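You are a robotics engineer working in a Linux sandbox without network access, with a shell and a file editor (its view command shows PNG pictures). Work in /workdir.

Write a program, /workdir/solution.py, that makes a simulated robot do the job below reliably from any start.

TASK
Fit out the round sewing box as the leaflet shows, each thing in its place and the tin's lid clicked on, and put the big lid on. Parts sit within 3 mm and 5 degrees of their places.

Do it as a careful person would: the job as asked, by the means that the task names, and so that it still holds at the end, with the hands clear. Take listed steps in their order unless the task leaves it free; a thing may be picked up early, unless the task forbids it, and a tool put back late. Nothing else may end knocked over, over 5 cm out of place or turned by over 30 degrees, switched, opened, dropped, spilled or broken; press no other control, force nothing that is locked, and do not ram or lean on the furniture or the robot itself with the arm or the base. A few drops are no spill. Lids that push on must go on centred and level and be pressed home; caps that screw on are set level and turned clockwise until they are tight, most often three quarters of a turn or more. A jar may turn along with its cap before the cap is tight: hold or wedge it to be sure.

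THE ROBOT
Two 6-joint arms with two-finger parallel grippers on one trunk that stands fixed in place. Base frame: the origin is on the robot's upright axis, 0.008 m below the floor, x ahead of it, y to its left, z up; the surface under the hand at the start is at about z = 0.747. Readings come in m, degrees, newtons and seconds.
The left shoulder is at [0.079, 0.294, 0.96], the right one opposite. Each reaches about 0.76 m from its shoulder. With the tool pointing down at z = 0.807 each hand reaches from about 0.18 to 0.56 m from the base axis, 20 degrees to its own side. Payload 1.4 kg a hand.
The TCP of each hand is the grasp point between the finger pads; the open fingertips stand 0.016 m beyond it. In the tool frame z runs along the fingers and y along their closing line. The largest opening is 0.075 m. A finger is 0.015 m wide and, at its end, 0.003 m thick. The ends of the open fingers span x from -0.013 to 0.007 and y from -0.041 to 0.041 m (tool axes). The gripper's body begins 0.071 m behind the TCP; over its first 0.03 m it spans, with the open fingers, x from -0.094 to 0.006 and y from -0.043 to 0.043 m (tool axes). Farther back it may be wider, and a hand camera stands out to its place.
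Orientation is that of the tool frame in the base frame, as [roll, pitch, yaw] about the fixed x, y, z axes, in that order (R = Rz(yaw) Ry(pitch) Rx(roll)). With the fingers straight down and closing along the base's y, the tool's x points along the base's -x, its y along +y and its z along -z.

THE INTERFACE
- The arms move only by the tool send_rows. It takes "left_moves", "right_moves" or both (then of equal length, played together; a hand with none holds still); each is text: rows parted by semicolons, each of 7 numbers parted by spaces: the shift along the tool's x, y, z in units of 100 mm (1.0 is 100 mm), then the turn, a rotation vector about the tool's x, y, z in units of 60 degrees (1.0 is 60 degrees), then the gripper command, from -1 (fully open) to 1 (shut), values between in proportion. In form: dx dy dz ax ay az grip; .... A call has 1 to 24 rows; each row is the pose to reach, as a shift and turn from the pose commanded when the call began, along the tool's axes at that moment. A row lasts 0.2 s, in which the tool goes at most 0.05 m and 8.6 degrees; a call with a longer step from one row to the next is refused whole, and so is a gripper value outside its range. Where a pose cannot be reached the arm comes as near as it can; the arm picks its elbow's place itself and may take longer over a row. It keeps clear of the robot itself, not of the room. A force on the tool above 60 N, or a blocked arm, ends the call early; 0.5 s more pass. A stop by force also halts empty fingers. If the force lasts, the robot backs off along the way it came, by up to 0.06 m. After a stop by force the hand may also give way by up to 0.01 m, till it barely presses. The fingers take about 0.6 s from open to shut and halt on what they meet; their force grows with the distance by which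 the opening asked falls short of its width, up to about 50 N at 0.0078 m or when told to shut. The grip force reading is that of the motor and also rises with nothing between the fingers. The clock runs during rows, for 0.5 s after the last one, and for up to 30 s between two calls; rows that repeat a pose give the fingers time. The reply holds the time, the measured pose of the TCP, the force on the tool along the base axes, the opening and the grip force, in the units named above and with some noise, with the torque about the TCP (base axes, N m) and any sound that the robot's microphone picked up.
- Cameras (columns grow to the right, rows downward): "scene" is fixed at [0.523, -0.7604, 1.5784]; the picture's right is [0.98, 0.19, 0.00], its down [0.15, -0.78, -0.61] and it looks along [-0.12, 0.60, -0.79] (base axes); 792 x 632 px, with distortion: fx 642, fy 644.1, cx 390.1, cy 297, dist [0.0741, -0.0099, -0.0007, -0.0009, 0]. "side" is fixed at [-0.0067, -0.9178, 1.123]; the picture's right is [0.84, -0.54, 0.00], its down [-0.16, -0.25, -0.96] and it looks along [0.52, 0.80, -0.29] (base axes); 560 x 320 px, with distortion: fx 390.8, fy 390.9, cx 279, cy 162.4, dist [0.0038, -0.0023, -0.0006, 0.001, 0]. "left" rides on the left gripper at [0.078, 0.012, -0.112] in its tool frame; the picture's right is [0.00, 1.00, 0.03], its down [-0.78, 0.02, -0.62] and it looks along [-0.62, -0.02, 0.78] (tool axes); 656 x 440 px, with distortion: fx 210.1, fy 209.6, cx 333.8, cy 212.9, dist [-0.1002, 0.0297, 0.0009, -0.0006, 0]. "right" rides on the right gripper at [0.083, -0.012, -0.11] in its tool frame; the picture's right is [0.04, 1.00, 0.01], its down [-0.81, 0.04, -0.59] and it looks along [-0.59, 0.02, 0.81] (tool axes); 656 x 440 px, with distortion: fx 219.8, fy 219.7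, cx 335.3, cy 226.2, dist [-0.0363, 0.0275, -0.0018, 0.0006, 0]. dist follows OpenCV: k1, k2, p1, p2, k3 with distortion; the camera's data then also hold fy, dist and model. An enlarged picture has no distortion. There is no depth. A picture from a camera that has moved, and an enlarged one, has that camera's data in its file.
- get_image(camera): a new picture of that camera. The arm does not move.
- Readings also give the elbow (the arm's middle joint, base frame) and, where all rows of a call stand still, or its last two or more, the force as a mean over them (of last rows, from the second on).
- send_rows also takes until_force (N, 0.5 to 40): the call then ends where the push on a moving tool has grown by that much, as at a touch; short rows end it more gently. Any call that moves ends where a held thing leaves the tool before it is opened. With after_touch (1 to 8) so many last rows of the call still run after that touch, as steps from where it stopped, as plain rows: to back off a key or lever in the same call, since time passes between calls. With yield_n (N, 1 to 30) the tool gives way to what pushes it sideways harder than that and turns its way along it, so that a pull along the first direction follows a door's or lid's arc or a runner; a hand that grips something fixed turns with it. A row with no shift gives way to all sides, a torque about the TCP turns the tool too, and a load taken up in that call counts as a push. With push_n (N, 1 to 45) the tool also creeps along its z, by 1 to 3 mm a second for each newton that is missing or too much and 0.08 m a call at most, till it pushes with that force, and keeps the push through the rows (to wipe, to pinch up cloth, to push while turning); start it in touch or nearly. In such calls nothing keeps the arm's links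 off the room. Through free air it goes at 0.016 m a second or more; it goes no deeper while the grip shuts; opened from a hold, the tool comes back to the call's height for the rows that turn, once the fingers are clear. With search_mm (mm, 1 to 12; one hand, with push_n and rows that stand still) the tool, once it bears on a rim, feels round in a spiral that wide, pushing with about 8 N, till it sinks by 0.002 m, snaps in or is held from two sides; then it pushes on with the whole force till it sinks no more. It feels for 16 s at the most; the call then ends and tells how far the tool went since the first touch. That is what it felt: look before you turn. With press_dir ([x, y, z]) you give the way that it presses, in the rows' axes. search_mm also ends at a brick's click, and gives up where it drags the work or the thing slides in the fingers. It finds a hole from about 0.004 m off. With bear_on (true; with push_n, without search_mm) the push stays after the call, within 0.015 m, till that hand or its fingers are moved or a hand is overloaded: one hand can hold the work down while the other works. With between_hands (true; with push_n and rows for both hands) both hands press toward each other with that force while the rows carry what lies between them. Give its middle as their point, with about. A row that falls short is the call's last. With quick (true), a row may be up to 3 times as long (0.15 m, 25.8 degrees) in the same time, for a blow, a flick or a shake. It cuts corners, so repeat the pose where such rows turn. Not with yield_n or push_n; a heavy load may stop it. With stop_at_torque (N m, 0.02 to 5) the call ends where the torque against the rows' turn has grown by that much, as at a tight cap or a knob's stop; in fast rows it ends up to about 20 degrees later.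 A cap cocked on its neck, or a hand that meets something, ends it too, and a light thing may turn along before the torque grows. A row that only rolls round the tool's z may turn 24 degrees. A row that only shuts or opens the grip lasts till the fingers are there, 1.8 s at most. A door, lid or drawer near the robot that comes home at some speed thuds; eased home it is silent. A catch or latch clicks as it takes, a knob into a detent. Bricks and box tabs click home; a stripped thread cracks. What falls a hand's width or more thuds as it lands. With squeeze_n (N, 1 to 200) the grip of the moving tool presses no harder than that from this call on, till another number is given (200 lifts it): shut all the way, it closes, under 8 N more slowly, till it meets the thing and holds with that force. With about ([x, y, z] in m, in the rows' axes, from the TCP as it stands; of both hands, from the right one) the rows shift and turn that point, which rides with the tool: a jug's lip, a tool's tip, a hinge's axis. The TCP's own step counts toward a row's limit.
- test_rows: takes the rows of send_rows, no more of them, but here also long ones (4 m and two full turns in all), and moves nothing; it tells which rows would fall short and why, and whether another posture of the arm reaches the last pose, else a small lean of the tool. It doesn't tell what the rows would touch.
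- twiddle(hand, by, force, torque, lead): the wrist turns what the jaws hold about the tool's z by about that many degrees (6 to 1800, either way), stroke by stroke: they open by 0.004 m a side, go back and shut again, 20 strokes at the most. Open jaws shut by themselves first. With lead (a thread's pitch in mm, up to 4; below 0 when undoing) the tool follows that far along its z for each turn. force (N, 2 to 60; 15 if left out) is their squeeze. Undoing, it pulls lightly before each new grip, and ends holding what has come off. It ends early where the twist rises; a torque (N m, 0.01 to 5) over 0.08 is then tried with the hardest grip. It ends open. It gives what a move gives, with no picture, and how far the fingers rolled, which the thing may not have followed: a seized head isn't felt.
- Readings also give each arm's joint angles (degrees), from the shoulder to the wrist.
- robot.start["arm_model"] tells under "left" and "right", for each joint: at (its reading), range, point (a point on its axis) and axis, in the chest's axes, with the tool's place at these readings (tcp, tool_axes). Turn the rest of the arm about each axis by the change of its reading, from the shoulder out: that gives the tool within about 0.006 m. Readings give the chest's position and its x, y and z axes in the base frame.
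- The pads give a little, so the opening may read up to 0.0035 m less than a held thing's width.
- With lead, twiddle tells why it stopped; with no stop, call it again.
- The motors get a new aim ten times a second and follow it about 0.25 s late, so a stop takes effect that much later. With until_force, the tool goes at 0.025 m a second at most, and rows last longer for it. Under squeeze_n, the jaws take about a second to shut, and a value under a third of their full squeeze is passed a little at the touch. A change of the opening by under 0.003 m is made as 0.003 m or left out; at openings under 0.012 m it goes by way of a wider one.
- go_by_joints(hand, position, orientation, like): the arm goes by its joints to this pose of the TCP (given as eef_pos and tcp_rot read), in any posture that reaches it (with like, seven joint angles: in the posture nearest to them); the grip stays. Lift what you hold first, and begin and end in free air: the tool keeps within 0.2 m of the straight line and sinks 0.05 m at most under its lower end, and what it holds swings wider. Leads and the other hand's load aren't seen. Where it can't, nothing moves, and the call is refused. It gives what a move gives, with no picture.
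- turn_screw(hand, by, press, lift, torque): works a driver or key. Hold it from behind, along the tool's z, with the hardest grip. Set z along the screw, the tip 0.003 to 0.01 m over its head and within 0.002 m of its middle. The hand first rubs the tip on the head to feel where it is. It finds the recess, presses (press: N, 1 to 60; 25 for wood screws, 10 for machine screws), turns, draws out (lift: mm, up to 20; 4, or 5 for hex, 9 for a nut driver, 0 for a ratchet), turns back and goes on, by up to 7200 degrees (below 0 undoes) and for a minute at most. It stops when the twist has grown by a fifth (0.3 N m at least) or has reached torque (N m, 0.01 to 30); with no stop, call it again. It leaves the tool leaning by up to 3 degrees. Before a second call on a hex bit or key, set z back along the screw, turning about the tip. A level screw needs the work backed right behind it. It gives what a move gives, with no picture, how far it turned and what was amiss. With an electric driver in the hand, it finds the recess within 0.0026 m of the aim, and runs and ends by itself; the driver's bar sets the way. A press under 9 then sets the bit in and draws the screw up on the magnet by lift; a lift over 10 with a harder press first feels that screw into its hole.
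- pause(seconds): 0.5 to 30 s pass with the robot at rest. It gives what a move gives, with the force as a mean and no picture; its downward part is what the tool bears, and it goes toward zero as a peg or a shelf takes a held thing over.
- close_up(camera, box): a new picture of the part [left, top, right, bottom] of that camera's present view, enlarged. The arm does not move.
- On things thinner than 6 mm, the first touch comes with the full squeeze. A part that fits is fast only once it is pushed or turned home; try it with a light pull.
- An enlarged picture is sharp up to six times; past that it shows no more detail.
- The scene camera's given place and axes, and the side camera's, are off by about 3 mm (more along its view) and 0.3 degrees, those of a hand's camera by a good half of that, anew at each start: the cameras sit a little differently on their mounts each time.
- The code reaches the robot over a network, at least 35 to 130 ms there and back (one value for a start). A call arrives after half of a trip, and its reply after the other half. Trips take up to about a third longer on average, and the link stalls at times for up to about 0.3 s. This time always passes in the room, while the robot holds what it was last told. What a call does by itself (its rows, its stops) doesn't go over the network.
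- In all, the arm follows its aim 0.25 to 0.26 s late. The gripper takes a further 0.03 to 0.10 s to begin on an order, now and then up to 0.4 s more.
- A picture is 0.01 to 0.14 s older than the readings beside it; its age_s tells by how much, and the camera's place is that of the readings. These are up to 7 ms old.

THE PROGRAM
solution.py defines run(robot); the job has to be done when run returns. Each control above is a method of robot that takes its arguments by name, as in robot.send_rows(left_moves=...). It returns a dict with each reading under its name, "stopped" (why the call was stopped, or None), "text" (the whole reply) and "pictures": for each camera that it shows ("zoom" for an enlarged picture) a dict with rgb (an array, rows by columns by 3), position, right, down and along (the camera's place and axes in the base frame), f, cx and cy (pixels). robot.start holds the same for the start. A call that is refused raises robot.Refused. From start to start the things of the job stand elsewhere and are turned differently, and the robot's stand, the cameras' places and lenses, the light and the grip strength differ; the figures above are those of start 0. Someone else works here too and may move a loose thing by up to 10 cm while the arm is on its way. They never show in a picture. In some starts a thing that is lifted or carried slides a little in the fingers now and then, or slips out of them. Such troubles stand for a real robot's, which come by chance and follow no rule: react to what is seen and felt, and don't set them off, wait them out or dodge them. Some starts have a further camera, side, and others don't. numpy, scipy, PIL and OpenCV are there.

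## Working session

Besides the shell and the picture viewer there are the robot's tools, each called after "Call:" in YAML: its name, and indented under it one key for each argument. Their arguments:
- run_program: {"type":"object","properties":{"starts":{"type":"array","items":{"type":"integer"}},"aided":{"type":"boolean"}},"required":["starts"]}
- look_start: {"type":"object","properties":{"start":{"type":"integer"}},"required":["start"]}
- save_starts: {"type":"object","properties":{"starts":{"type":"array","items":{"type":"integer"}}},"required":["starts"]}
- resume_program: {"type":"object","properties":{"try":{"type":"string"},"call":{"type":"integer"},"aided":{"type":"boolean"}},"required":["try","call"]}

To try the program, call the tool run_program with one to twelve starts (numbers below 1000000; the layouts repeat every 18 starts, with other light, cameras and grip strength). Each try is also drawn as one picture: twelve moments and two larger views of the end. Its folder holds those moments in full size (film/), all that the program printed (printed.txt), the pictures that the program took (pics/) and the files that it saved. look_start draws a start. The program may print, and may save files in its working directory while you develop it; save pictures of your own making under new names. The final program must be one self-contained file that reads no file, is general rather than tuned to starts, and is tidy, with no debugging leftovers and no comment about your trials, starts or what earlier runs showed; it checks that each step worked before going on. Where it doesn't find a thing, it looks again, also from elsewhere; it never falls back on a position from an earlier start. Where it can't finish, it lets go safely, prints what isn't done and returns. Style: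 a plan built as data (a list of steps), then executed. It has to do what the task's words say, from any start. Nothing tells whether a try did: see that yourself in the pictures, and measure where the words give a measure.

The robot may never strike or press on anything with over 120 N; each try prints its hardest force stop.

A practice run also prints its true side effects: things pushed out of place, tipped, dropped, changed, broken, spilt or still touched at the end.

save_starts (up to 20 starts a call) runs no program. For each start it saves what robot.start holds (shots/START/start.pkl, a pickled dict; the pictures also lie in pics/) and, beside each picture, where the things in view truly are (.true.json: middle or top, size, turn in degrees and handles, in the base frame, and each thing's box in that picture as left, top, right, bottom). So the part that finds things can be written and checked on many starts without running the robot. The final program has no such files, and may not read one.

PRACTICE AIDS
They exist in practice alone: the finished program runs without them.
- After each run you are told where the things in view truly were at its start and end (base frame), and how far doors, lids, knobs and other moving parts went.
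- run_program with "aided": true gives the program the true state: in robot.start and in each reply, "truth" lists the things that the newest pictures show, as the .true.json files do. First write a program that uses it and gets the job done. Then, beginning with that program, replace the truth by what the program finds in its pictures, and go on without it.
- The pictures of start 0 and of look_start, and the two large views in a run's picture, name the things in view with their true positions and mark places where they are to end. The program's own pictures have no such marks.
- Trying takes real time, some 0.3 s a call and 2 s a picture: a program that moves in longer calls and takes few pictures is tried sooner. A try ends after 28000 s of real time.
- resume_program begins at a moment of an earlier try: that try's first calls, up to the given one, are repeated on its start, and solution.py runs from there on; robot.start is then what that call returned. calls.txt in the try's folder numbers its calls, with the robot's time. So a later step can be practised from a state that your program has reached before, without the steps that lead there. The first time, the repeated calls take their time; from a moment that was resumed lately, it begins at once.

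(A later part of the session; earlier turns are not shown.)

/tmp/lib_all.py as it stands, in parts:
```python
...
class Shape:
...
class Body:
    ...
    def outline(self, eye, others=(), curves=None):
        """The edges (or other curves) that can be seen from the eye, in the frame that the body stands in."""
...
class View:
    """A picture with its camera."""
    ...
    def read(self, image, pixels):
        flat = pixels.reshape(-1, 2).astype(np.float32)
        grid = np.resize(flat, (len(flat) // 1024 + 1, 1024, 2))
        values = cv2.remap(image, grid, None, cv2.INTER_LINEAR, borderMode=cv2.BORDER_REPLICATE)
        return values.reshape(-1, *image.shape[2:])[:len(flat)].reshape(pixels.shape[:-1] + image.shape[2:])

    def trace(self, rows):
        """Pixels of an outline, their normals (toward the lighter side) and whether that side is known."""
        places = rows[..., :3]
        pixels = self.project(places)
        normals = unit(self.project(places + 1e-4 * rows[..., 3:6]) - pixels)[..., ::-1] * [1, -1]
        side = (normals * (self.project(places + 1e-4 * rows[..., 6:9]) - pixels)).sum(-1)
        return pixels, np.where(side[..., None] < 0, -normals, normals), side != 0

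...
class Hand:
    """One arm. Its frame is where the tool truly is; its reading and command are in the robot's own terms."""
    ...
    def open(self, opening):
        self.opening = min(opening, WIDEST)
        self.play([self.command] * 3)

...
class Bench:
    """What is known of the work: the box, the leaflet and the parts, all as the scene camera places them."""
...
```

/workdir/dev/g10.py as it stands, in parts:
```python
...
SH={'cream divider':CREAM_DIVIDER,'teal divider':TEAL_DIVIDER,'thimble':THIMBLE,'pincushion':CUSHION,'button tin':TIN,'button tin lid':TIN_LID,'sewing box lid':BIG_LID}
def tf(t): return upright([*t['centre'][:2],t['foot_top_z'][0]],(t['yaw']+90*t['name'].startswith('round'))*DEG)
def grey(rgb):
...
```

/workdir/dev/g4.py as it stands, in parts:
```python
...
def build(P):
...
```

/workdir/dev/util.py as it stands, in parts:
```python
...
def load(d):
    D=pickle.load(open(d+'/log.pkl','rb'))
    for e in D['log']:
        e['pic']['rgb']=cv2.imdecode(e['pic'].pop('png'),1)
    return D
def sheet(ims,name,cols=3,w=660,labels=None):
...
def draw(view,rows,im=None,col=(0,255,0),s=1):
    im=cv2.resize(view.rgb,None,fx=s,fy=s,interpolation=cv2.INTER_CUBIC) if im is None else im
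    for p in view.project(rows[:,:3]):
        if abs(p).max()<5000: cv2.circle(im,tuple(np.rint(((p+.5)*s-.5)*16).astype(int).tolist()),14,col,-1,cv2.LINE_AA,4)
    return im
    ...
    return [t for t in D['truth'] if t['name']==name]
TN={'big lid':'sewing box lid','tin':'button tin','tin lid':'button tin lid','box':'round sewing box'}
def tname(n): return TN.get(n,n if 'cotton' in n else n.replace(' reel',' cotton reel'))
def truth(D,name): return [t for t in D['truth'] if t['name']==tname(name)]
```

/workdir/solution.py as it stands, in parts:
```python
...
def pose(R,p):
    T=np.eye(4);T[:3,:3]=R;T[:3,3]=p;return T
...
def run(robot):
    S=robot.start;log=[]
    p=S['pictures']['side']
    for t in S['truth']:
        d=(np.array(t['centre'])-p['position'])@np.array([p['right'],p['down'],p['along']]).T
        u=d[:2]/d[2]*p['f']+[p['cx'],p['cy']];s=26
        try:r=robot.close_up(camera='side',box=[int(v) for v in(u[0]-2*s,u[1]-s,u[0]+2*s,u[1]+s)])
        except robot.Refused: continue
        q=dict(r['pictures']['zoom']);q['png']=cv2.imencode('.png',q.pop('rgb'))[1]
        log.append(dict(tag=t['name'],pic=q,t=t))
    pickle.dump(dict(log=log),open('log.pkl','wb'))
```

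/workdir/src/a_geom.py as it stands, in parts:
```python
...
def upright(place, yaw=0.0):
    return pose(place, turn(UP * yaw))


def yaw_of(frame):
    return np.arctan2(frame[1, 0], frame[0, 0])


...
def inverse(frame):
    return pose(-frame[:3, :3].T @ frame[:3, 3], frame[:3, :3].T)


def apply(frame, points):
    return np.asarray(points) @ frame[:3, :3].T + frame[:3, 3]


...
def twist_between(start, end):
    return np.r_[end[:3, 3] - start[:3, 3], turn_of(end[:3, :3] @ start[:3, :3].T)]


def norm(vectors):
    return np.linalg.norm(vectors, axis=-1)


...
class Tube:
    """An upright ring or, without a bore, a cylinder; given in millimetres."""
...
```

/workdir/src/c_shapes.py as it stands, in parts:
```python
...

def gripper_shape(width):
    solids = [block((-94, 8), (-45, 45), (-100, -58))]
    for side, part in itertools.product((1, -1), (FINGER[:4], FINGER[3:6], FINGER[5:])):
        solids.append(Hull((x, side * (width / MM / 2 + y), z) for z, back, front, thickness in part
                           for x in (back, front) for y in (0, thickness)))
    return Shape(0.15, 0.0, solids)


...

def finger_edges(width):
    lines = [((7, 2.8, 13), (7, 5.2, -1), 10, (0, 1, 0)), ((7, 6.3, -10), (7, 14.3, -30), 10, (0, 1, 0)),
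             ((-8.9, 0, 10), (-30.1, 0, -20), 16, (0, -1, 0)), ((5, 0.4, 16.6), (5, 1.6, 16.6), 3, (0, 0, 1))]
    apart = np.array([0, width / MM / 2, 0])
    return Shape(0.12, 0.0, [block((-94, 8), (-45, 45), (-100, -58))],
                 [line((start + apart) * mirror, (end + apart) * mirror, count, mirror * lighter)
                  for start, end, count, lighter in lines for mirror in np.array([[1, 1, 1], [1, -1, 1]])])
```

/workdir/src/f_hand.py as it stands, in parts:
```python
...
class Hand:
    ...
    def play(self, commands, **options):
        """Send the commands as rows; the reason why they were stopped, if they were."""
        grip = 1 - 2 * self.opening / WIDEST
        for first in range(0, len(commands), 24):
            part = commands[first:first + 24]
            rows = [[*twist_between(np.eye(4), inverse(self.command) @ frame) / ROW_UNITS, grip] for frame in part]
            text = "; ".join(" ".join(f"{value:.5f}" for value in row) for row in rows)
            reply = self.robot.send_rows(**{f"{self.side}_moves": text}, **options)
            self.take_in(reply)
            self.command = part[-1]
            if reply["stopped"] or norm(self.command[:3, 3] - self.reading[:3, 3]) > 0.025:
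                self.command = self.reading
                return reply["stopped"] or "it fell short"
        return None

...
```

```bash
    rows = [("cream divider into its guides", seat_thing, "cream divider", 0, box, on_floor((0, 0), 90)),
            ("teal divider across it", seat_thing, "teal divider", 0, box, on_floor((0, 0))),
            *[(f"{name} onto its peg", seat_thing, name, 0, box, on_floor(at)) for name, at in zip(reel_order, PEGS)],
            *[(f"thimble {k + 1} onto its stub", seat_thing, "thimble", k, box, on_floor(at))
              for k, at in enumerate(STUBS)],
            ("pincushion into its ring", seat_thing, "pincushion", 0, box, on_floor(CUSHION_RING)),
            ("tin into its ring", seat_thing, "tin", 0, box, on_floor(TIN_RING)),
            ("tin's lid onto the tin", seat_thing, "tin lid", 0, tin, pose(UP * 20 * MM)),
            ("tin's lid clicked on", press_home, "tin lid", 0, tin, pose(UP * 20 * MM)),
            ("big lid onto the box", seat_thing, "big lid", 0, box, pose(UP * 40 * MM))]
    return [Step(title, action, bench.named(name)[k], base, seat) for title, action, name, k, base, seat in rows]


def execute(bench, step):
    for _ in range(4):
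        try:
            if step.action(bench, step.thing, step.base.frame @ step.seat):
                return
        except Setback as setback:
            print(f"{step.title}: {setback}")
            for hand in bench.hands:
                if not hand.parked:
                    let_go(bench, hand)
    raise Impasse(f"{step.title} didn't succeed")


def run(robot):
    bench, plan = Bench(robot), None
    try:
        bench.survey()
        plan = make_plan(bench, bench.read_leaflet())
        while plan:
            execute(bench, plan[0])
            plan.pop(0)
        print("The box is fitted out and closed.")
    except (Impasse, Setback, robot.Refused) as reason:
        print(f"Stopped: {reason}")
        print("Not done: " + ("; ".join(step.title for step in plan) if plan else "everything"))
    for hand in bench.hands:
        hand.park()
EOF
sed -i 's/^from scipy.ndimage/from scipy.linalg import block_diag\nfrom scipy.ndimage/' src/a_geom.py
sed -i 's/    fitted: bool = False/    tint: np.ndarray = None\n    fitted: bool = False/' src/e_things.py
cat > dev/p1.py <<'EOF'
from g10 import *
import time,sys,types
def world(s):
    S=pickle.load(open(f'/workdir/shots/{s}/start.pkl','rb'));T=pickle.load(open(f'/workdir/shots/{s}/truth.pkl','rb'))
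    b=Bench(types.SimpleNamespace(start=S));b.box=Body(BOX,tf([t for t in T if t['name'].startswith('round')][0]))
    for th in b.things:
        t=[t for t in T if t['name']==tname(th.name)][0];T.remove(t);th.frame=tf(t)
    b.find_leaflet(b.scene.model)
    return b
if __name__=='__main__':
  for s in range(int(sys.argv[1]),18,2):
    b=world(s);o=[];t0=time.time()
    for st in make_plan(b,list(REEL_HUES)):
        if st.action is not seat_thing: continue
        txt=''
        for _ in range(3):
            try: mv=next_move(b,st.thing,st.base.frame@st.seat)
            except Impasse: txt+='FAIL';break
            tilt=np.degrees(np.arccos(-mv.grasp[2,2]));txt+='%s%d:%.1f'%(mv.hand.side[0].upper(),round(tilt),mv.cost);st.thing.frame=mv.target
            if mv.gates: break
            txt+='>'
        o.append(txt)
    print(s,b.box.frame[:2,3].round(2),round(time.time()-t0),' '.join(o),flush=True)
EOF
cd dev; export OMP_NUM_THREADS=1; python p1.py 0 & python p1.py 1; wait
```

```text
0 [ 0.39 -0.07] 22 L10:0.2 L10:0.6 L10:0.7 L20:0.5 L20:0.9 R28:1.1 R28:0.7 R20:0.7 R28:1.7 L28:1.8 L20:0.6 L20:0.5 L20:0.7 R10:0.1
1 [ 0.44 -0.18] 28 L35:1.2 L42:2.3 R20:0.7 R20:0.6 R28:1.3 R20:0.9 R20:0.6 R28:1.1 R28:1.8 R10:2.0 L28:0.8 R28:1.1 R35:1.4 R10:0.1
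2 [ 0.47 -0.06] 58 L20:0.3 L20:0.7 L20:0.7 L28:0.7 L35:1.6 R28:0.9 R35:1.1 R35:1.9 R28:1.8 R28:11.1>L28:1.9 L20:0.5 L28:1.0 L35:1.3 R10:0.1
4 [ 0.45 -0.11] 34 L28:0.4 L28:1.0 L20:0.8 L28:0.9 R20:0.9 R28:1.0 R35:1.0 R20:0.7 R28:1.8 R20:3.5 L20:0.6 L28:1.1 L28:1.0 R10:0.1
3 [ 0.5  -0.17] 95 L28:0.4>R28:0.6 L42:3.0 R28:1.3 R42:2.5 R28:1.7 R35:1.2 R28:0.7 R35:2.1 R28:1.7 R20:4.1 L35:1.7 L42:1.5>R10:0.5 R42:36.2 R10:0.1
5 [ 0.35 -0.15] 20 L20:0.2 L20:0.7 L20:0.7 L20:0.5 R20:0.8 R20:0.7 R28:0.7 R20:0.7 R28:1.8 L28:1.9 L20:0.5 L20:0.7 R10:0.6 R10:0.1
6 [ 0.48 -0.01] 41 L20:0.3 L20:0.6 L20:0.7 L20:0.5 L28:1.3 L35:3.3 L35:2.9 L35:2.2 R35:1.8 L28:1.9 L20:0.6 L20:0.5 L35:1.2 R20:0.1
7 [0.49 0.  ] 76 L20:0.6 L20:0.6 L20:0.7 L20:0.5 L28:1.4 L42:2.0>R35:1.2 L35:2.9 L35:2.1 L28:1.9 L28:1.9 L20:0.6 L20:0.5 L35:1.5 R20:0.1
8 [ 0.47 -0.21] 73 L10:0.1>R20:0.5 L10:0.1>R20:0.6 R20:0.7 R28:0.8 R42:2.2 R20:0.8 R20:0.6 R35:1.9 R28:3.5 R10:2.0 L35:1.7 R42:5.1 R28:2.9 R10:0.1
10 [ 0.38 -0.13] 20 L20:0.2 L20:0.7 R20:0.7 L20:0.5 R20:0.8 R20:0.8 R20:0.6 R20:0.6 R28:1.8 L28:1.9 L20:0.6 L20:0.7 L28:0.9 R10:0.1
9 [ 0.51 -0.  ] 48 L28:0.5 L20:0.6 L20:0.7 L28:1.0 L35:1.8 L20:0.2>R35:1.3 R28:0.8 L42:2.4 L28:1.8 L28:2.0 L20:0.5 L28:1.1 L42:1.7 R28:0.3
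12 [ 0.4  -0.16] 29 L28:0.4 L35:1.2 R10:0.6 R10:0.7 R20:0.8 R20:0.8 R20:0.6 R28:1.2 R28:1.8 R20:3.8 L20:0.5 R28:1.1 R20:0.7 R10:0.1
11 [ 0.38 -0.03] 21 L10:0.2 L10:0.6 L10:0.7 L10:0.6 L20:0.9 L20:0.9 R20:0.5 L28:1.1 R28:1.8 L28:1.9 L20:0.5 L10:0.5 L10:0.6 R10:0.1
14 [ 0.44 -0.09] 29 L20:0.3 L20:0.6 L20:0.7 L20:0.7 R28:2.2 R20:0.7 R35:1.0 R42:2.4 R28:1.9 L28:1.9 L20:0.6 L20:0.5 L35:1.3 R10:0.1
16 [ 0.39 -0.13] 26 L20:0.4 L20:0.6 R20:0.7 R20:0.7 R20:0.8 R20:0.7 R42:1.4 R28:1.1 R28:1.8 L28:1.9 L20:0.5 L28:0.7 R28:1.1 R10:0.1
13 [ 0.55 -0.01] 77 L35:1.3 L28:0.9 L28:1.1 L35:1.5 L42:2.1 L20:0.1>R42:3.2 R35:1.0 R35:2.0 L28:1.9 L28:1.9 L20:0.7 L28:1.1 L42:17.8 R35:0.5
15 [ 0.48 -0.13] 38 L35:1.0 L35:1.5 R28:1.0 L35:1.5 R35:2.5 R28:1.0 R35:1.0 R28:2.5 R28:1.7 R10:2.0 L20:0.8 L35:1.9 L42:1.6 R10:0.1
17 [0.49 0.01] 28 L20:0.3 L10:0.6 L10:0.6 L20:0.5 L28:0.9 L35:2.9 R35:1.0 R20:0.7 L28:1.9 L28:1.9 L20:0.5 L20:0.6 L28:1.3 R20:0.2
```

```bash
cd /workdir; cat > dev/hook.py <<'EOF'


# ======== development hook (not part of the final program)
import pickle,sys,time,traceback
_LOG=[];_FITS=[];_ST={'pic':0,'truth':[],'t':0,'call':0}
def _say(*a): _LOG.append('c%d t%.0f '%(_ST['call'],_ST['t'])+' '.join(str(x) for x in a))
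def _r(v,n=1): return '['+' '.join('%.*f'%(n,x) for x in np.ravel(v))+']'
_SHN={id(v):k for k,v in list(globals().items()) if isinstance(v,Shape)}
def _tag(name):
    f=globals()[name]
    def g(w): s=f(w);s.tag=(name,w);return s
    globals()[name]=g
_tag('gripper_shape');_tag('finger_edges')
def _sn(s): return _SHN.get(id(s)) or getattr(s,'tag',('link',s.height))
def _rel(F,B=None):
    b=_ST['bench'].box
    if B is None and b is None: return _r(F[:3,3],3)
    L=inverse(b.frame if B is None else B)@F
    return _r(L[:3,3]/MM)+' lean'+_r(L[:2,2]/DEG)+' yaw%.1f'%(yaw_of(L)/DEG)
_TN={'big lid':'sewing box lid','tin':'button tin','tin lid':'button tin lid'}
def _true(name,F):
    T=_ST['truth'];b=[t for t in T if t['name'].startswith('round')]
    if b: _ST['tb']=upright([*b[0]['centre'][:2],b[0]['foot_top_z'][0]],yaw_of(_ST['bench'].box.frame) if _ST['bench'].box else 0)
    c=[t for t in T if t['name']==_TN.get(name,name.replace(' reel',' cotton reel'))]
    if not c or 'tb' not in _ST: return ''
    t=min(c,key=lambda t:norm(F[:3,3]-t['centre']))
    return 'TRUE'+_r(apply(inverse(_ST['tb']),[*t['centre'][:2],t['foot_top_z'][0]])/MM,0)+' tilt %s'%t['tilt']
_View_init=View.__init__
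def _vi(self,picture,*a,**k):
    _View_init(self,picture,*a,**k);self.meta={q:v for q,v in picture.items() if q!='rgb'}
View.__init__=_vi
_fit=fit
def fit(views,body,others,twists,pivot=None,searching=True):
    f=_fit(views,body,others,twists,pivot,searching);fr=sys._getframe(1);who=fr.f_code.co_name
    if who in('measure','orient'): who=who[0]+':'+fr.f_back.f_code.co_name
    name=getattr(body,'name',None) or str(_sn(body.shape))
    if not who.startswith('find_'):
        if body.shape is BOX: txt='corr '+_r(twist_between(pose(pivot if pivot is not None else (0,0,0)),body.frame@inverse(f.frame)@pose(pivot if pivot is not None else (0,0,0)))/np.repeat([MM,DEG],3))
        else: txt=_rel(f.frame)+' d'+_r((f.frame[:3,3]-body.frame[:3,3])/MM)+' '+_true(name,f.frame)
        _say('F%d'%len(_FITS),who,name,'%.2f/%d'%(f.score,f.seen),txt)
        _FITS.append(dict(who=who,name=name,views=[(v.meta,v.frame.copy(),v.cast) for v in views],shape=_sn(body.shape),guess=body.frame,frame=f.frame,score=f.score,
            others=[(_sn(o.shape),o.frame.astype('f')) for o in others],twists=twists,pivot=pivot,searching=searching))
    return f
class _Spy:
    def __init__(s,r): s.r=r;s.start=r.start;s.Refused=r.Refused
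    def __getattr__(s,n):
        def call(**k):
            r=getattr(s.r,n)(**k);_ST['call']+=1;_ST['t']=r.get('time',_ST['t'])
            if r.get('truth'): _ST['truth']=r['truth']
            for p in r.get('pictures',{}).values():
                _ST['pic']+=1;p['id']=_ST['pic'];p['cam']=k.get('camera');_PICS[p['id']]=cv2.imencode('.jpg',p['rgb'],[1,94,cv2.IMWRITE_JPEG_SAMPLING_FACTOR,cv2.IMWRITE_JPEG_SAMPLING_FACTOR_444])[1]
            if n=='send_rows':
                _ST['reply']=r;x=[l for l in r['text'].split('\n') if not l.startswith(('time','left_','right_','chest','left joints','right joints'))]
                if x: _say('TEXT',x,{q:v for q,v in r.items() if 'sound' in q})
            return r
        return call
_PICS={}
_play=Hand.play
def _pl(self,commands,**o):
    r=_play(self,commands,**o);R=_ST['reply'];f=sys._getframe(1);n=[]
    while len(n)<2:
        if f.f_code.co_name not in('follow','glide'): n.append(f.f_code.co_name)
        f=f.f_back
    _say('M',self.side[0],'<'.join(n),'lag',_r(twist_between(commands[-1],self.reading)[:3]/MM),'F',_r(R[self.side+'_ft_force'],0),'w%.1f'%(self.width/MM),'g%.0f'%R[self.side+'_grip_force'],'q3=%.0f'%(self.angles[2]/DEG),
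         'load '+_rel(self.load.frame) if self.load else 'tip '+_rel(self.frame@pose([0,0,.0165])).split(' lean')[0],o or '')
    return r
Hand.play=_pl
_next=next_move
def next_move(b,t,s,*a,**k):
    m=_next(b,t,s,*a,**k);_say('PLAN',t.name,m.hand.side,'cost %.1f'%m.cost,'tilt %.0f'%np.degrees(np.arccos(-m.grasp[2,2])),'from',_rel(t.frame),'to',_rel(m.target),m.gates);return m
_Bi=Bench.__init__
def _bi(self,r): _ST['bench']=self;_Bi(self,r)
Bench.__init__=_bi
_print=print
def print(*a): _say('PRINT',*a);_print(*a)
_mp=make_plan
def make_plan(b,order):
    _say('ORDER',order,[(t.name,_rel(t.frame).split(' lean')[0]) for t in b.things if t.frame is not None]);return _EDIT(_mp(b,order))
_run=run
def run(robot):
    t0=time.time()
    try: _run(_Spy(robot))
    except Exception: print(traceback.format_exc()[-900:])
    _print('calls %d pics %d sim %.0f real %.0f cpu %.0f'%(_ST['call'],_ST['pic'],_ST['t'],time.time()-t0,time.process_time()))
    open('trace.txt','w').write('\n'.join(_LOG)+'\n');pickle.dump(_FITS,open('fits.pkl','wb'))
    ids=sorted(_PICS)
    for i in range(0,len(ids),60): pickle.dump({j:_PICS[j] for j in ids[i:i+60]},open('jpg%02d.pkl'%(i//60),'wb'))
EOF
cat > build.sh <<'EOF'
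#!/bin/bash
# ./build.sh final | ./build.sh 'python expr on plan p'
cd /workdir; cat src/*.py > solution.py
if [ "$1" != final ]; then cat dev/hook.py >> solution.py; echo "_EDIT=lambda p:${1:-p}" >> solution.py; [ -n "$2" ] && cat $2 >> solution.py; fi
python -c "import ast;ast.parse(open('solution.py').read())"
EOF
chmod +x build.sh; ./build.sh
cat > dev/show.py <<'EOF'
from bundle import *
import sys,functools
@functools.lru_cache(3)
def jpgs(d,k): return pickle.load(open(d+'/jpg%02d.pkl'%k,'rb'))
@functools.lru_cache(2)
def fits(d): return pickle.load(open(d+'/fits.pkl','rb'))
def shp(n):
    if isinstance(n,str): return globals()[n]
    return Shape(.038,n[1],[Tube(38,0,n[1]/MM)]) if n[0]=='link' else globals()[n[0]](n[1])
def rd(n): return '/workdir/runs/%03d_start%s'%(int(n.split('_')[0]),n.split('_')[1])
def get(d,i):
    F=dict(fits(d)[i]);vs=[]
    for meta,fr,cast in F['views']:
        v=View(dict(meta,rgb=cv2.imdecode(jpgs(d,(meta['id']-1)//60)[meta['id']],1)),cast=cast);v.frame=fr;v.cam=meta['cam'];vs.append(v)
    F['views']=vs;F['shape']=shp(F['shape']);F['others']=[Body(shp(n),f.astype(float)) for n,f in F['others']];return F
if __name__=='__main__':
    ims=[];lab=[];cols,w=3,600
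    for a in sys.argv[1:]:
        if '_' in a: d=rd(a);continue
        if 'x' in a: cols,w=map(int,a.split('x'));continue
        F=get(d,int(a.rstrip('nab')))
        for k,v in enumerate(F['views']):
            if ('a' in a and k!=0) or ('b' in a and k!=1): continue
            im=(255*(v.rgb/255.)**.7).astype(np.uint8)
            ims.append(im if 'n' in a else draw(v,Body(F['shape'],F['frame']).outline(v.eye,F['others']),im));lab.append('%s %s %s %.2f'%(a,F['who'],F['name'],F['score']))
    sheet(ims,'a',cols,w,lab)
EOF
```

```text
(no output)
```

Call:
run_program:
  starts: [11,4,0]
  aided: true

```text
start 11: the program ran to its end; ended at 609 s after 672 calls; force stops 0; side effects: none; picture: runs/007_start11/film.png
truly, at the start (base frame, m): cream divider middle [0.38, 0.366, 0.775], turned 21.0 degrees; teal divider middle [0.376, 0.317, 0.775], turned -175.0 degrees; red cotton reel middle [0.411, 0.12, 0.775], turned -5.0 degrees; orange cotton reel middle [0.435, 0.2, 0.775], turned -40.0 degrees; yellow cotton reel middle [0.394, 0.272, 0.775], turned -88.0 degrees; purple cotton reel middle [0.356, 0.253, 0.775], turned 133.0 degrees; blue cotton reel middle [0.252, 0.088, 0.775], turned -78.0 degrees; green cotton reel middle [0.304, 0.275, 0.775], turned 100.0 degrees; thimble middle [0.287, 0.182, 0.768], turned -177.0 degrees; thimble middle [0.369, 0.132, 0.768], turned 92.0 degrees; pincushion middle [0.455, 0.248, 0.775], turned -87.0 degrees; button tin middle [0.493, 0.194, 0.771], turned -90.0 degrees; sewing box lid middle [0.362, -0.34, 0.777], turned 145.0 degrees; button tin lid middle [0.509, 0.106, 0.763], turned 88.0 degrees; round sewing box middle [0.381, -0.029, 0.783], turned -85.0 degrees; sewing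 project board middle [0.406, -0.026, 0.757], turned -85.0 degrees
truly, at the end (base frame, m): cream divider middle [0.363, -0.012, 0.781], turned -93.0 degrees; teal divider middle [0.376, 0.317, 0.775], turned -175.0 degrees; red cotton reel middle [0.411, 0.12, 0.775], turned -5.0 degrees; orange cotton reel middle [0.435, 0.2, 0.775], turned -40.0 degrees; yellow cotton reel middle [0.394, 0.272, 0.775], turned -88.0 degrees; purple cotton reel middle [0.356, 0.253, 0.775], turned 133.0 degrees; blue cotton reel middle [0.252, 0.088, 0.775], turned -78.0 degrees; green cotton reel middle [0.304, 0.275, 0.775], turned 100.0 degrees; thimble middle [0.287, 0.182, 0.768], turned -177.0 degrees; thimble middle [0.369, 0.132, 0.768], turned 92.0 degrees; pincushion middle [0.455, 0.249, 0.775], turned -87.0 degrees; button tin middle [0.493, 0.194, 0.771], turned -90.0 degrees; sewing box lid middle [0.362, -0.34, 0.777], turned 145.0 degrees; button tin lid middle [0.509, 0.106, 0.763], turned 88.0 degrees
teal divider across it: no longer where it was: yellow reel, green reel, purple reel, thimble
teal divider across it: the teal divider isn't where it was
teal divider across it: the teal divider isn't where it was
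teal divider across it: the teal divider isn't where it was
Stopped: teal divider across it didn't succeed
Not done: teal divider across it; red reel onto its peg; orange reel onto its peg; yellow reel onto its peg; purple reel onto its peg; blue reel onto its peg; green reel onto its peg; thimble 1 onto its stub; thimble 2 onto its stub; pincushion into its ring; tin into its ring; tin's lid onto the tin; tin's lid clicked on; big lid onto the box
calls 672 pics 274 sim 609 real 1526 cpu 123

start 4: the program ran to its end; ended at 812 s after 932 calls; force stops 0; side effects: none; picture: runs/007_start4/film.png
truly, at the start (base frame, m): cream divider middle [0.442, 0.24, 0.77], turned 5.0 degrees; teal divider middle [0.438, 0.284, 0.771], turned 5.0 degrees; red cotton reel middle [0.444, 0.189, 0.77], turned 130.0 degrees; orange cotton reel middle [0.467, 0.03, 0.77], turned 62.0 degrees; yellow cotton reel middle [0.332, 0.153, 0.77], turned -94.0 degrees; green cotton reel middle [0.383, 0.143, 0.77], turned -174.0 degrees; blue cotton reel middle [0.474, 0.126, 0.77], turned 79.0 degrees; purple cotton reel middle [0.402, 0.038, 0.77], turned -35.0 degrees; thimble middle [0.493, 0.054, 0.763], turned 44.0 degrees; thimble middle [0.593, -0.186, 0.763], turned -133.0 degrees; pincushion middle [0.524, 0.192, 0.77], turned -180.0 degrees; button tin middle [0.525, 0.103, 0.766], turned 88.0 degrees; sewing box lid middle [0.415, -0.386, 0.772], turned 140.0 degrees; button tin lid middle [0.571, 0.023, 0.758], turned -47.0 degrees; round sewing box middle [0.449, -0.106, 0.778], turned -85.0 degrees; sewing project board middle [0.474, -0.104, 0.752], turned -85.0 degrees
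truly, at the end (base frame, m): cream divider middle [0.46, -0.099, 0.776], turned -86.0 degrees; teal divider middle [0.446, -0.1, 0.801], turned 7.0 degrees; red cotton reel middle [0.444, 0.189, 0.77], turned 130.0 degrees; orange cotton reel middle [0.467, 0.03, 0.77], turned 62.0 degrees; yellow cotton reel middle [0.332, 0.153, 0.77], turned -94.0 degrees; green cotton reel middle [0.383, 0.143, 0.77], turned -174.0 degrees; blue cotton reel middle [0.474, 0.126, 0.77], turned 79.0 degrees; purple cotton reel middle [0.402, 0.038, 0.77], turned -35.0 degrees; thimble middle [0.493, 0.054, 0.763], turned 44.0 degrees; thimble middle [0.593, -0.186, 0.763], turned -133.0 degrees; pincushion middle [0.524, 0.192, 0.77], turned -180.0 degrees; button tin middle [0.525, 0.103, 0.766], turned 88.0 degrees; sewing box lid middle [0.415, -0.386, 0.772], turned 140.0 degrees; button tin lid middle [0.571, 0.023, 0.758], turned -47.0 degrees
teal divider across it: the left arm stopped: it fell short
teal divider across it: the teal divider doesn't go in
teal divider across it: no longer where it was: tin lid
Stopped: teal divider across it didn't succeed
Not done: teal divider across it; red reel onto its peg; orange reel onto its peg; yellow reel onto its peg; green reel onto its peg; blue reel onto its peg; purple reel onto its peg; thimble 1 onto its stub; thimble 2 onto its stub; pincushion into its ring; tin into its ring; tin's lid onto the tin; tin's lid clicked on; big lid onto the box
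calls 932 pics 366 sim 812 real 1996 cpu 113

start 0: the program ran to its end; ended at 1132 s after 1271 calls; force stops 0; side effects: none; picture: runs/007_start0/film.png
truly, at the start (base frame, m): cream divider middle [0.386, 0.34, 0.777], turned -176.0 degrees; teal divider middle [0.405, 0.282, 0.778], turned -160.0 degrees; red cotton reel middle [0.291, 0.186, 0.777], turned -157.0 degrees; orange cotton reel middle [0.331, 0.077, 0.777], turned 163.0 degrees; yellow cotton reel middle [0.443, 0.233, 0.777], turned 156.0 degrees; purple cotton reel middle [0.27, 0.036, 0.777], turned -100.0 degrees; blue cotton reel middle [0.347, 0.198, 0.777], turned 4.0 degrees; green cotton reel middle [0.467, 0.067, 0.777], turned -111.0 degrees; thimble middle [0.302, 0.112, 0.77], turned 111.0 degrees; thimble middle [0.397, 0.112, 0.77], turned -28.0 degrees; pincushion middle [0.503, 0.227, 0.777], turned -107.0 degrees; button tin middle [0.481, 0.163, 0.773], turned 133.0 degrees; sewing box lid middle [0.351, -0.378, 0.779], turned 50.0 degrees; button tin lid middle [0.544, 0.058, 0.765], turned 1.0 degrees; round sewing box middle [0.391, -0.071, 0.785], turned -86.0 degrees; sewing project board middle [0.416, -0.07, 0.759], turned -86.0 degrees
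truly, at the end (base frame, m): cream divider middle [0.395, -0.077, 0.783], turned 94.0 degrees; teal divider middle [0.394, -0.078, 0.783], turned -176.0 degrees; red cotton reel middle [0.41, -0.009, 0.783], turned -105.0 degrees; orange cotton reel middle [0.441, -0.024, 0.783], turned 174.0 degrees; yellow cotton reel middle [0.46, -0.05, 0.783], turned 87.0 degrees; purple cotton reel middle [0.463, -0.094, 0.783], turned -144.0 degrees; blue cotton reel middle [0.449, -0.124, 0.783], turned -25.0 degrees; green cotton reel middle [0.422, -0.143, 0.783], turned -130.0 degrees; thimble middle [0.368, -0.002, 0.776], turned 72.0 degrees; thimble middle [0.317, -0.065, 0.776], turned -106.0 degrees; pincushion middle [0.353, -0.043, 0.783], turned -126.0 degrees; button tin middle [0.356, -0.124, 0.779], turned 102.0 degrees; sewing box lid middle [0.351, -0.378, 0.779], turned 50.0 degrees; button tin lid middle [0.356, -0.124, 0.791], turned -29.0 degrees
purple reel onto its peg: the purple reel isn't where it was
tin's lid clicked on: the left arm stopped: it fell short
tin's lid clicked on: the left arm stopped: it fell short
tin's lid clicked on: the left arm stopped: it fell short
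tin's lid clicked on: the left arm stopped: it fell short
Stopped: tin's lid clicked on didn't succeed
Not done: tin's lid clicked on; big lid onto the box
calls 1271 pics 577 sim 1132 real 1894 cpu 211
```

```bash
cd /workdir; grep -v " spot \| review " runs/007_start0/trace.txt | sed 's/m:watch cream divider/W/; s/o:measure BOX/B/; s/settle<line_up/sl/' | cut -c1-150 | sed -n 3,95p
```

```text
c3 t6 M r park<survey lag [0.0 0.1 0.0] F [-0 0 0] w74.9 g0 q3=87 tip [0.265 -0.068 0.966] 
c4 t11 M r travel<park lag [-0.2 1.9 0.7] F [-0 -1 1] w74.9 g0 q3=86 tip [0.088 -0.617 0.943] 
c12 t11 F141 read_leaflet LEAFLET 0.82/212 [260.9 8.0 -7.2] lean[28.2 5.7] yaw11.1 d[0.3 -0.6 0.5] 
c14 t11 F142 read_leaflet LEAFLET 0.82/212 [260.9 8.0 -7.2] lean[28.2 5.7] yaw11.1 d[0.3 -0.6 0.5] 
c15 t11 ORDER ['red reel', 'orange reel', 'yellow reel', 'purple reel', 'blue reel', 'green reel'] [('big lid', '[-58.9 -304.1 1.0]'), ('teal divider'
c15 t11 PLAN cream divider left cost 0.2 tilt 10 from [20.3 411.4 0.1] lean[0.0 0.0] yaw0.1 to [0.0 0.0 6.0] lean[0.0 0.0] yaw-90.0 (46, 36)
c17 t45 M l travel<employ lag [0.2 -1.9 0.8] F [0 1 1] w74.9 g0 q3=73 tip [-48.0 56.6 184.9] 
c18 t45 F143 employ ('finger_edges', 0.0749) 0.91/78 [-50.1 59.1 201.2] lean[9.3 -11.6] yaw129.1 d[0.6 -0.8 0.4] 
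c19 t45 F144 o:employ BOX 0.80/587 corr [0.5 2.9 0.7 -0.5 -2.0 0.4]
c20 t47 M l travel<employ lag [0.8 -1.7 3.1] F [-1 0 1] w74.9 g0 q3=76 tip [-61.6 74.5 116.7] 
c21 t47 F145 o:employ BOX 0.81/457 corr [0.5 0.7 -1.3 0.1 -0.4 -0.0]
c22 t50 M l travel<employ lag [-0.7 -0.1 -0.5] F [-0 -0 -0] w74.9 g0 q3=88 tip [-8.2 9.2 105.1] 
c23 t50 F146 o:employ BOX 0.79/557 corr [-1.6 0.7 0.4 0.3 0.0 -0.3]
c24 t54 M l travel<pick lag [2.0 -1.3 -0.4] F [2 -1 -1] w15.2 g0 q3=117 tip [-9.4 410.0 83.3] 
c25 t54 F147 o:review BOX 0.81/99 corr [6.1 -0.4 0.8 -0.8 -0.2 -0.0]
c27 t56 M l settle<pick lag [0.3 -0.8 1.2] F [0 0 2] w15.2 g0 q3=123 tip [-11.1 408.7 46.1] 
c28 t56 F155 sight cream divider 0.91/92 [20.1 409.3 -0.2] lean[0.0 0.0] yaw-0.0 d[-0.1 -0.3 -0.3] TRUE[18 411 0] tilt 0
c29 t58 M l settle<pick lag [-0.1 0.0 0.5] F [-1 -1 1] w15.2 g0 q3=123 tip [-11.6 409.4 41.1] 
c30 t59 M l settle<pick lag [-0.9 0.1 1.0] F [-1 0 2] w15.2 g0 q3=125 tip [-12.4 409.5 20.7] 
c31 t59 F156 sight cream divider 0.88/86 [20.1 410.0 -0.2] lean[0.0 0.0] yaw0.1 d[-0.1 0.7 0.0] TRUE[18 411 0] tilt 0
c32 t60 M l settle<pick lag [-0.1 -0.3 0.8] F [0 -0 1] w15.2 g0 q3=125 tip [-11.6 409.7 17.5] 
c33 t62 M l shut<pick lag [-0.2 -0.2 0.6] F [-1 -0 1] w3.1 g50 q3=125 tip [-11.8 409.8 17.3] {'squeeze_n': 45}
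c35 t62 F157 B 0.98/12 corr [0.0 -0.2 0.7 -0.1 -0.1 0.0]
c36 t62 F158 W 0.81/155 [20.2 409.7 0.9] lean[0.2 0.1] yaw0.3 d[0.1 -0.3 1.1] TRUE[18 411 0] tilt 1
c37 t65 M l carry<put_down lag [-0.0 0.6 -1.0] F [-1 0 -1] w3.1 g50 q3=117 load [20.2 410.6 78.9] lean[0.3 0.1] yaw0.5 
c38 t69 M l travel<carry lag [1.3 1.5 2.1] F [-4 4 0] w3.1 g50 q3=56 load [1.9 1.3 82.2] lean[-0.4 0.1] yaw-89.6 
c40 t69 F159 B 0.84/1022 corr [-0.1 0.1 -1.0 0.2 -0.2 0.0]
c41 t69 F160 W 0.91/127 [0.9 0.6 80.4] lean[-0.4 1.1] yaw-89.6 d[-1.0 -1.0 -0.7] TRUE[1 1 82] tilt 0
c42 t70 M l sl lag [0.1 0.7 2.0] F [-1 1 1] w3.1 g50 q3=56 load [0.2 0.6 64.0] lean[0.1 0.1] yaw-89.8 
c44 t70 F161 B 0.84/974 corr [0.4 0.7 0.1 -0.0 -0.0 0.2]
c45 t70 F162 W 0.88/126 [1.2 0.9 63.8] lean[0.1 0.4] yaw-89.5 d[0.3 -0.4 -0.3] TRUE[1 2 64] tilt 1
c46 t72 M l sl lag [0.2 -0.5 1.3] F [-1 3 0] w3.1 g50 q3=55 load [0.2 -0.6 63.5] lean[0.3 0.2] yaw-89.7 
c48 t72 F163 B 0.84/976 corr [0.0 0.2 -0.1 -0.0 0.0 0.0]
c49 t72 F164 W 0.87/126 [0.5 -0.6 62.9] lean[0.2 0.3] yaw-89.7 d[0.2 -0.2 -0.4] TRUE[1 -0 62] tilt 1
c50 t73 M l sl lag [-0.2 -0.7 2.9] F [0 0 1] w3.1 g49 q3=56 load [-0.3 -0.8 57.9] lean[0.2 0.2] yaw-89.8 
c51 t74 M l sl lag [-0.7 -0.1 2.0] F [0 -1 1] w3.1 g50 q3=56 load [-0.6 0.2 55.4] lean[0.3 0.2] yaw-89.7 
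c52 t75 M l sl lag [-0.9 0.8 0.5] F [-2 2 -1] w3.1 g50 q3=57 load [-0.4 1.1 53.6] lean[0.3 -0.0] yaw-89.9 
c53 t76 M l sl lag [-0.7 1.1 0.0] F [4 -2 0] w3.1 g50 q3=57 load [0.1 0.8 53.8] lean[-0.2 -0.2] yaw-90.0 
c54 t77 M l sl lag [-0.7 1.5 -0.6] F [2 -3 0] w3.1 g50 q3=57 load [0.1 0.8 53.8] lean[-0.2 -0.2] yaw-90.0 
c55 t78 M l sl lag [0.2 0.6 0.2] F [-2 2 -1] w3.1 g49 q3=56 load [1.0 -0.7 55.5] lean[-0.3 0.2] yaw-90.0 
c56 t79 M l sl lag [0.8 -0.1 0.6] F [-4 4 -1] w3.1 g50 q3=56 load [0.9 -1.1 55.7] lean[-0.3 0.2] yaw-90.2 
c58 t79 F165 B 0.83/980 corr [-0.1 -0.3 0.1 0.1 -0.1 -0.0]
c59 t79 F166 W 0.89/125 [0.6 -1.0 55.9] lean[-0.3 -0.1] yaw-90.3 d[-0.2 0.4 0.1] TRUE[1 -1 55] tilt 1
c60 t80 M l sl lag [0.5 0.8 -0.5] F [2 -3 0] w3.1 g50 q3=57 load [0.1 0.7 54.0] lean[-0.1 -0.3] yaw-90.2 
c61 t82 M l sl lag [-0.0 1.4 -1.5] F [4 -3 0] w3.1 g49 q3=57 load [-0.6 1.0 53.5] lean[0.0 -0.3] yaw-90.2 
c62 t82 M l sl lag [1.0 0.4 -0.4] F [-0 2 -1] w3.1 g50 q3=56 load [1.0 -0.8 55.6] lean[-0.2 0.0] yaw-89.9 
c63 t83 M l sl lag [1.3 -0.1 1.2] F [-2 3 -1] w3.1 g50 q3=56 load [0.6 -0.9 56.8] lean[-0.1 0.0] yaw-89.9 
c64 t84 M l sl lag [1.3 -0.4 1.8] F [-0 0 1] w3.1 g50 q3=56 load [0.4 -0.6 56.3] lean[-0.1 -0.1] yaw-89.9 
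c65 t85 M l sl lag [0.5 0.3 1.1] F [1 -1 1] w3.1 g50 q3=57 load [-0.7 0.7 54.7] lean[0.1 -0.3] yaw-89.9 
c66 t86 M l sl lag [-0.1 1.4 -1.6] F [3 -3 0] w3.1 g50 q3=57 load [-0.8 1.6 52.1] lean[0.1 -0.3] yaw-89.9 
c68 t86 F167 B 0.82/934 corr [-0.7 -0.6 -0.9 0.1 -0.0 -0.1]
c69 t86 F168 W 0.88/125 [-1.9 1.1 51.4] lean[0.2 -0.4] yaw-90.1 d[-0.3 0.1 0.2] TRUE[-2 1 50] tilt 2
c70 t88 M l sl lag [0.6 0.7 -1.6] F [-0 1 -1] w3.1 g50 q3=57 load [0.3 -0.4 54.0] lean[0.1 0.2] yaw-89.9 
c71 t89 M l sl lag [0.6 1.1 -1.7] F [6 -5 -1] w3.1 g50 q3=57 load [0.2 0.3 54.6] lean[0.1 0.2] yaw-89.9 
c73 t89 F169 B 0.83/960 corr [-0.6 -0.6 -0.1 0.1 0.0 -0.1]
c74 t89 F170 W 0.87/126 [-0.7 -0.2 54.2] lean[0.1 0.2] yaw-90.0 d[-0.1 0.0 -0.2] TRUE[-1 0 54] tilt 1
c75 t90 M l sl lag [-0.2 0.5 -2.3] F [4 -5 0] w3.1 g50 q3=57 load [-0.8 -0.3 54.0] lean[0.1 0.2] yaw-90.0 
c76 t91 M l sl lag [0.1 0.5 -1.3] F [-1 1 -1] w3.1 g50 q3=57 load [-0.0 -0.3 55.6] lean[-0.0 0.2] yaw-90.2 
c77 t92 M l sl lag [0.6 -1.1 1.0] F [-4 2 -0] w3.1 g50 q3=56 load [0.3 -1.9 57.7] lean[-0.1 0.3] yaw-90.1 
c78 t93 M l sl lag [1.0 -1.4 2.0] F [0 1 2] w3.1 g50 q3=56 load [0.6 -1.2 57.2] lean[-0.1 0.3] yaw-90.1 
c79 t94 M l sl lag [-0.4 -0.5 0.7] F [2 -0 -0] w3.1 g50 q3=57 load [-1.3 0.7 54.4] lean[0.2 -0.2] yaw-90.2 
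c80 t95 M l sl lag [0.2 -0.9 1.3] F [0 -1 0] w3.1 g50 q3=57 load [0.1 -0.2 55.4] lean[-0.0 0.0] yaw-90.2 
c82 t95 F171 B 0.84/973 corr [0.3 0.1 0.7 -0.1 -0.0 0.0]
c83 t95 F172 W 0.88/126 [0.3 -0.3 56.3] lean[0.1 0.3] yaw-90.1 d[-0.1 -0.2 0.2] TRUE[0 0 55] tilt 1
c84 t97 M l lower<pass_gate lag [-0.4 0.1 1.6] F [1 -1 1] w3.1 g50 q3=57 load [-0.6 0.8 53.9] lean[0.3 0.1] yaw-90.0 
c85 t98 M l lower<pass_gate lag [-0.5 -0.5 1.7] F [-2 1 0] w3.1 g50 q3=57 load [-0.6 -0.1 51.9] lean[0.3 0.1] yaw-90.1 
c86 t99 M l lower<pass_gate lag [0.0 -1.5 1.2] F [-4 5 -2] w3.1 g50 q3=57 load [0.3 -1.0 49.2] lean[-0.1 -0.2] yaw-90.1 
c87 t100 M l lower<pass_gate lag [0.6 -1.0 -0.1] F [-3 3 -1] w3.1 g50 q3=58 load [0.8 -0.1 45.0] lean[-0.0 -0.1] yaw-89.9 
c89 t100 F173 B 0.84/954 corr [0.3 -0.1 0.1 0.0 0.0 -0.0]
c90 t100 F174 W 0.85/123 [1.5 0.3 45.6] lean[-0.0 -0.5] yaw-90.0 d[0.4 0.6 0.5] TRUE[1 1 43] tilt 2
c91 t102 M l sl lag [0.6 -0.1 -1.2] F [2 -2 0] w3.1 g50 q3=59 load [0.6 0.8 42.9] lean[-0.0 -0.1] yaw-90.0 
c92 t103 M l sl lag [0.6 0.1 -1.9] F [2 -2 -1] w3.1 g50 q3=60 load [0.2 0.5 43.4] lean[-0.1 -0.1] yaw-90.0 
c93 t104 M l sl lag [1.0 0.3 -2.1] F [-0 0 -2] w3.1 g50 q3=59 load [0.6 0.4 44.2] lean[-0.1 -0.1] yaw-90.0 
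c94 t105 M l sl lag [1.4 0.5 -2.5] F [-1 0 -2] w3.1 g50 q3=59 load [0.6 0.4 44.2] lean[-0.1 -0.1] yaw-90.0 
c95 t106 M l sl lag [1.3 -0.1 -1.9] F [-1 1 -2] w3.1 g50 q3=59 load [0.1 -0.5 45.3] lean[-0.1 -0.1] yaw-90.1 
c96 t107 M l sl lag [2.6 -0.4 1.2] F [2 -3 1] w3.1 g50 q3=58 load [1.5 -0.6 48.3] lean[-0.0 0.1] yaw-89.8 
c97 t108 M l sl lag [1.6 0.4 -1.4] F [4 -4 -0] w3.1 g51 q3=59 load [-0.4 0.7 43.7] lean[0.1 -0.1] yaw-89.9 
c99 t108 F175 B 0.83/940 corr [0.2 -0.1 -0.5 0.1 -0.0 0.1]
c100 t108 F176 W 0.86/121 [-0.3 0.4 43.5] lean[0.1 -0.1] yaw-89.8 d[-0.2 -0.2 0.4] TRUE[0 1 42] tilt 1
c101 t109 M l sl lag [1.4 0.5 -2.3] F [2 -2 -2] w3.1 g50 q3=59 load [-0.2 0.4 43.5] lean[0.1 -0.1] yaw-89.8 
c102 t110 M l sl lag [1.4 0.7 -2.6] F [-0 -1 -3] w3.1 g50 q3=59 load [-0.1 0.4 44.0] lean[0.1 -0.1] yaw-89.8 
c103 t111 M l sl lag [1.3 0.9 -1.3] F [-2 2 -2] w3.1 g50 q3=59 load [-0.2 0.3 46.0] lean[0.1 -0.0] yaw-90.0 
c104 t112 M l sl lag [1.2 0.7 -0.7] F [-1 2 -1] w3.1 g50 q3=59 load [-0.3 -0.1 46.0] lean[0.1 -0.0] yaw-90.0 
c105 t113 M l sl lag [0.8 0.6 -0.8] F [-4 3 -2] w3.1 g50 q3=59 load [-0.6 0.0 45.2] lean[0.1 -0.1] yaw-90.1 
c106 t114 M l sl lag [0.5 0.9 -1.5] F [2 -4 1] w3.1 g51 q3=60 load [-0.6 0.3 44.4] lean[0.1 -0.1] yaw-90.0 
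c107 t115 M l sl lag [1.3 0.4 -0.8] F [1 -1 -1] w3.1 g51 q3=59 load [0.5 -0.5 45.6] lean[-0.0 0.2] yaw-90.0 
c109 t115 F177 B 0.84/952 corr [-0.4 -0.1 0.3 0.0 -0.0 -0.1]
c110 t115 F178 W 0.86/123 [0.3 -0.8 46.1] lean[0.0 0.5] yaw-90.1 d[0.2 -0.3 0.3] TRUE[0 0 44] tilt 1
c111 t116 M l sl lag [0.2 0.3 -1.2] F [2 -2 -1] w3.1 g50 q3=60 load [-1.0 -0.4 45.0] lean[0.1 0.3] yaw-90.2 
c112 t118 M l sl lag [0.5 0.3 -0.4] F [-2 2 -0] w3.1 g50 q3=59 load [0.0 -0.4 46.0] lean[0.0 0.4] yaw-89.9 
c113 t118 M l sl lag [0.8 -1.0 0.8] F [-4 4 0] w3.1 g50 q3=58 load [0.1 -1.5 46.6] lean[0.1 0.2] yaw-90.0 
c114 t119 M l sl lag [0.3 -0.7 0.6] F [1 -1 1] w3.1 g50 q3=59 load [-0.5 -0.1 45.4] lean[0.2 -0.0] yaw-90.0 
c115 t120 M l sl lag [-0.5 -0.8 -1.5] F [-1 2 -2] w3.1 g51 q3=60 load [-1.0 -0.2 43.1] lean[0.0 0.2] yaw-90.1 
```

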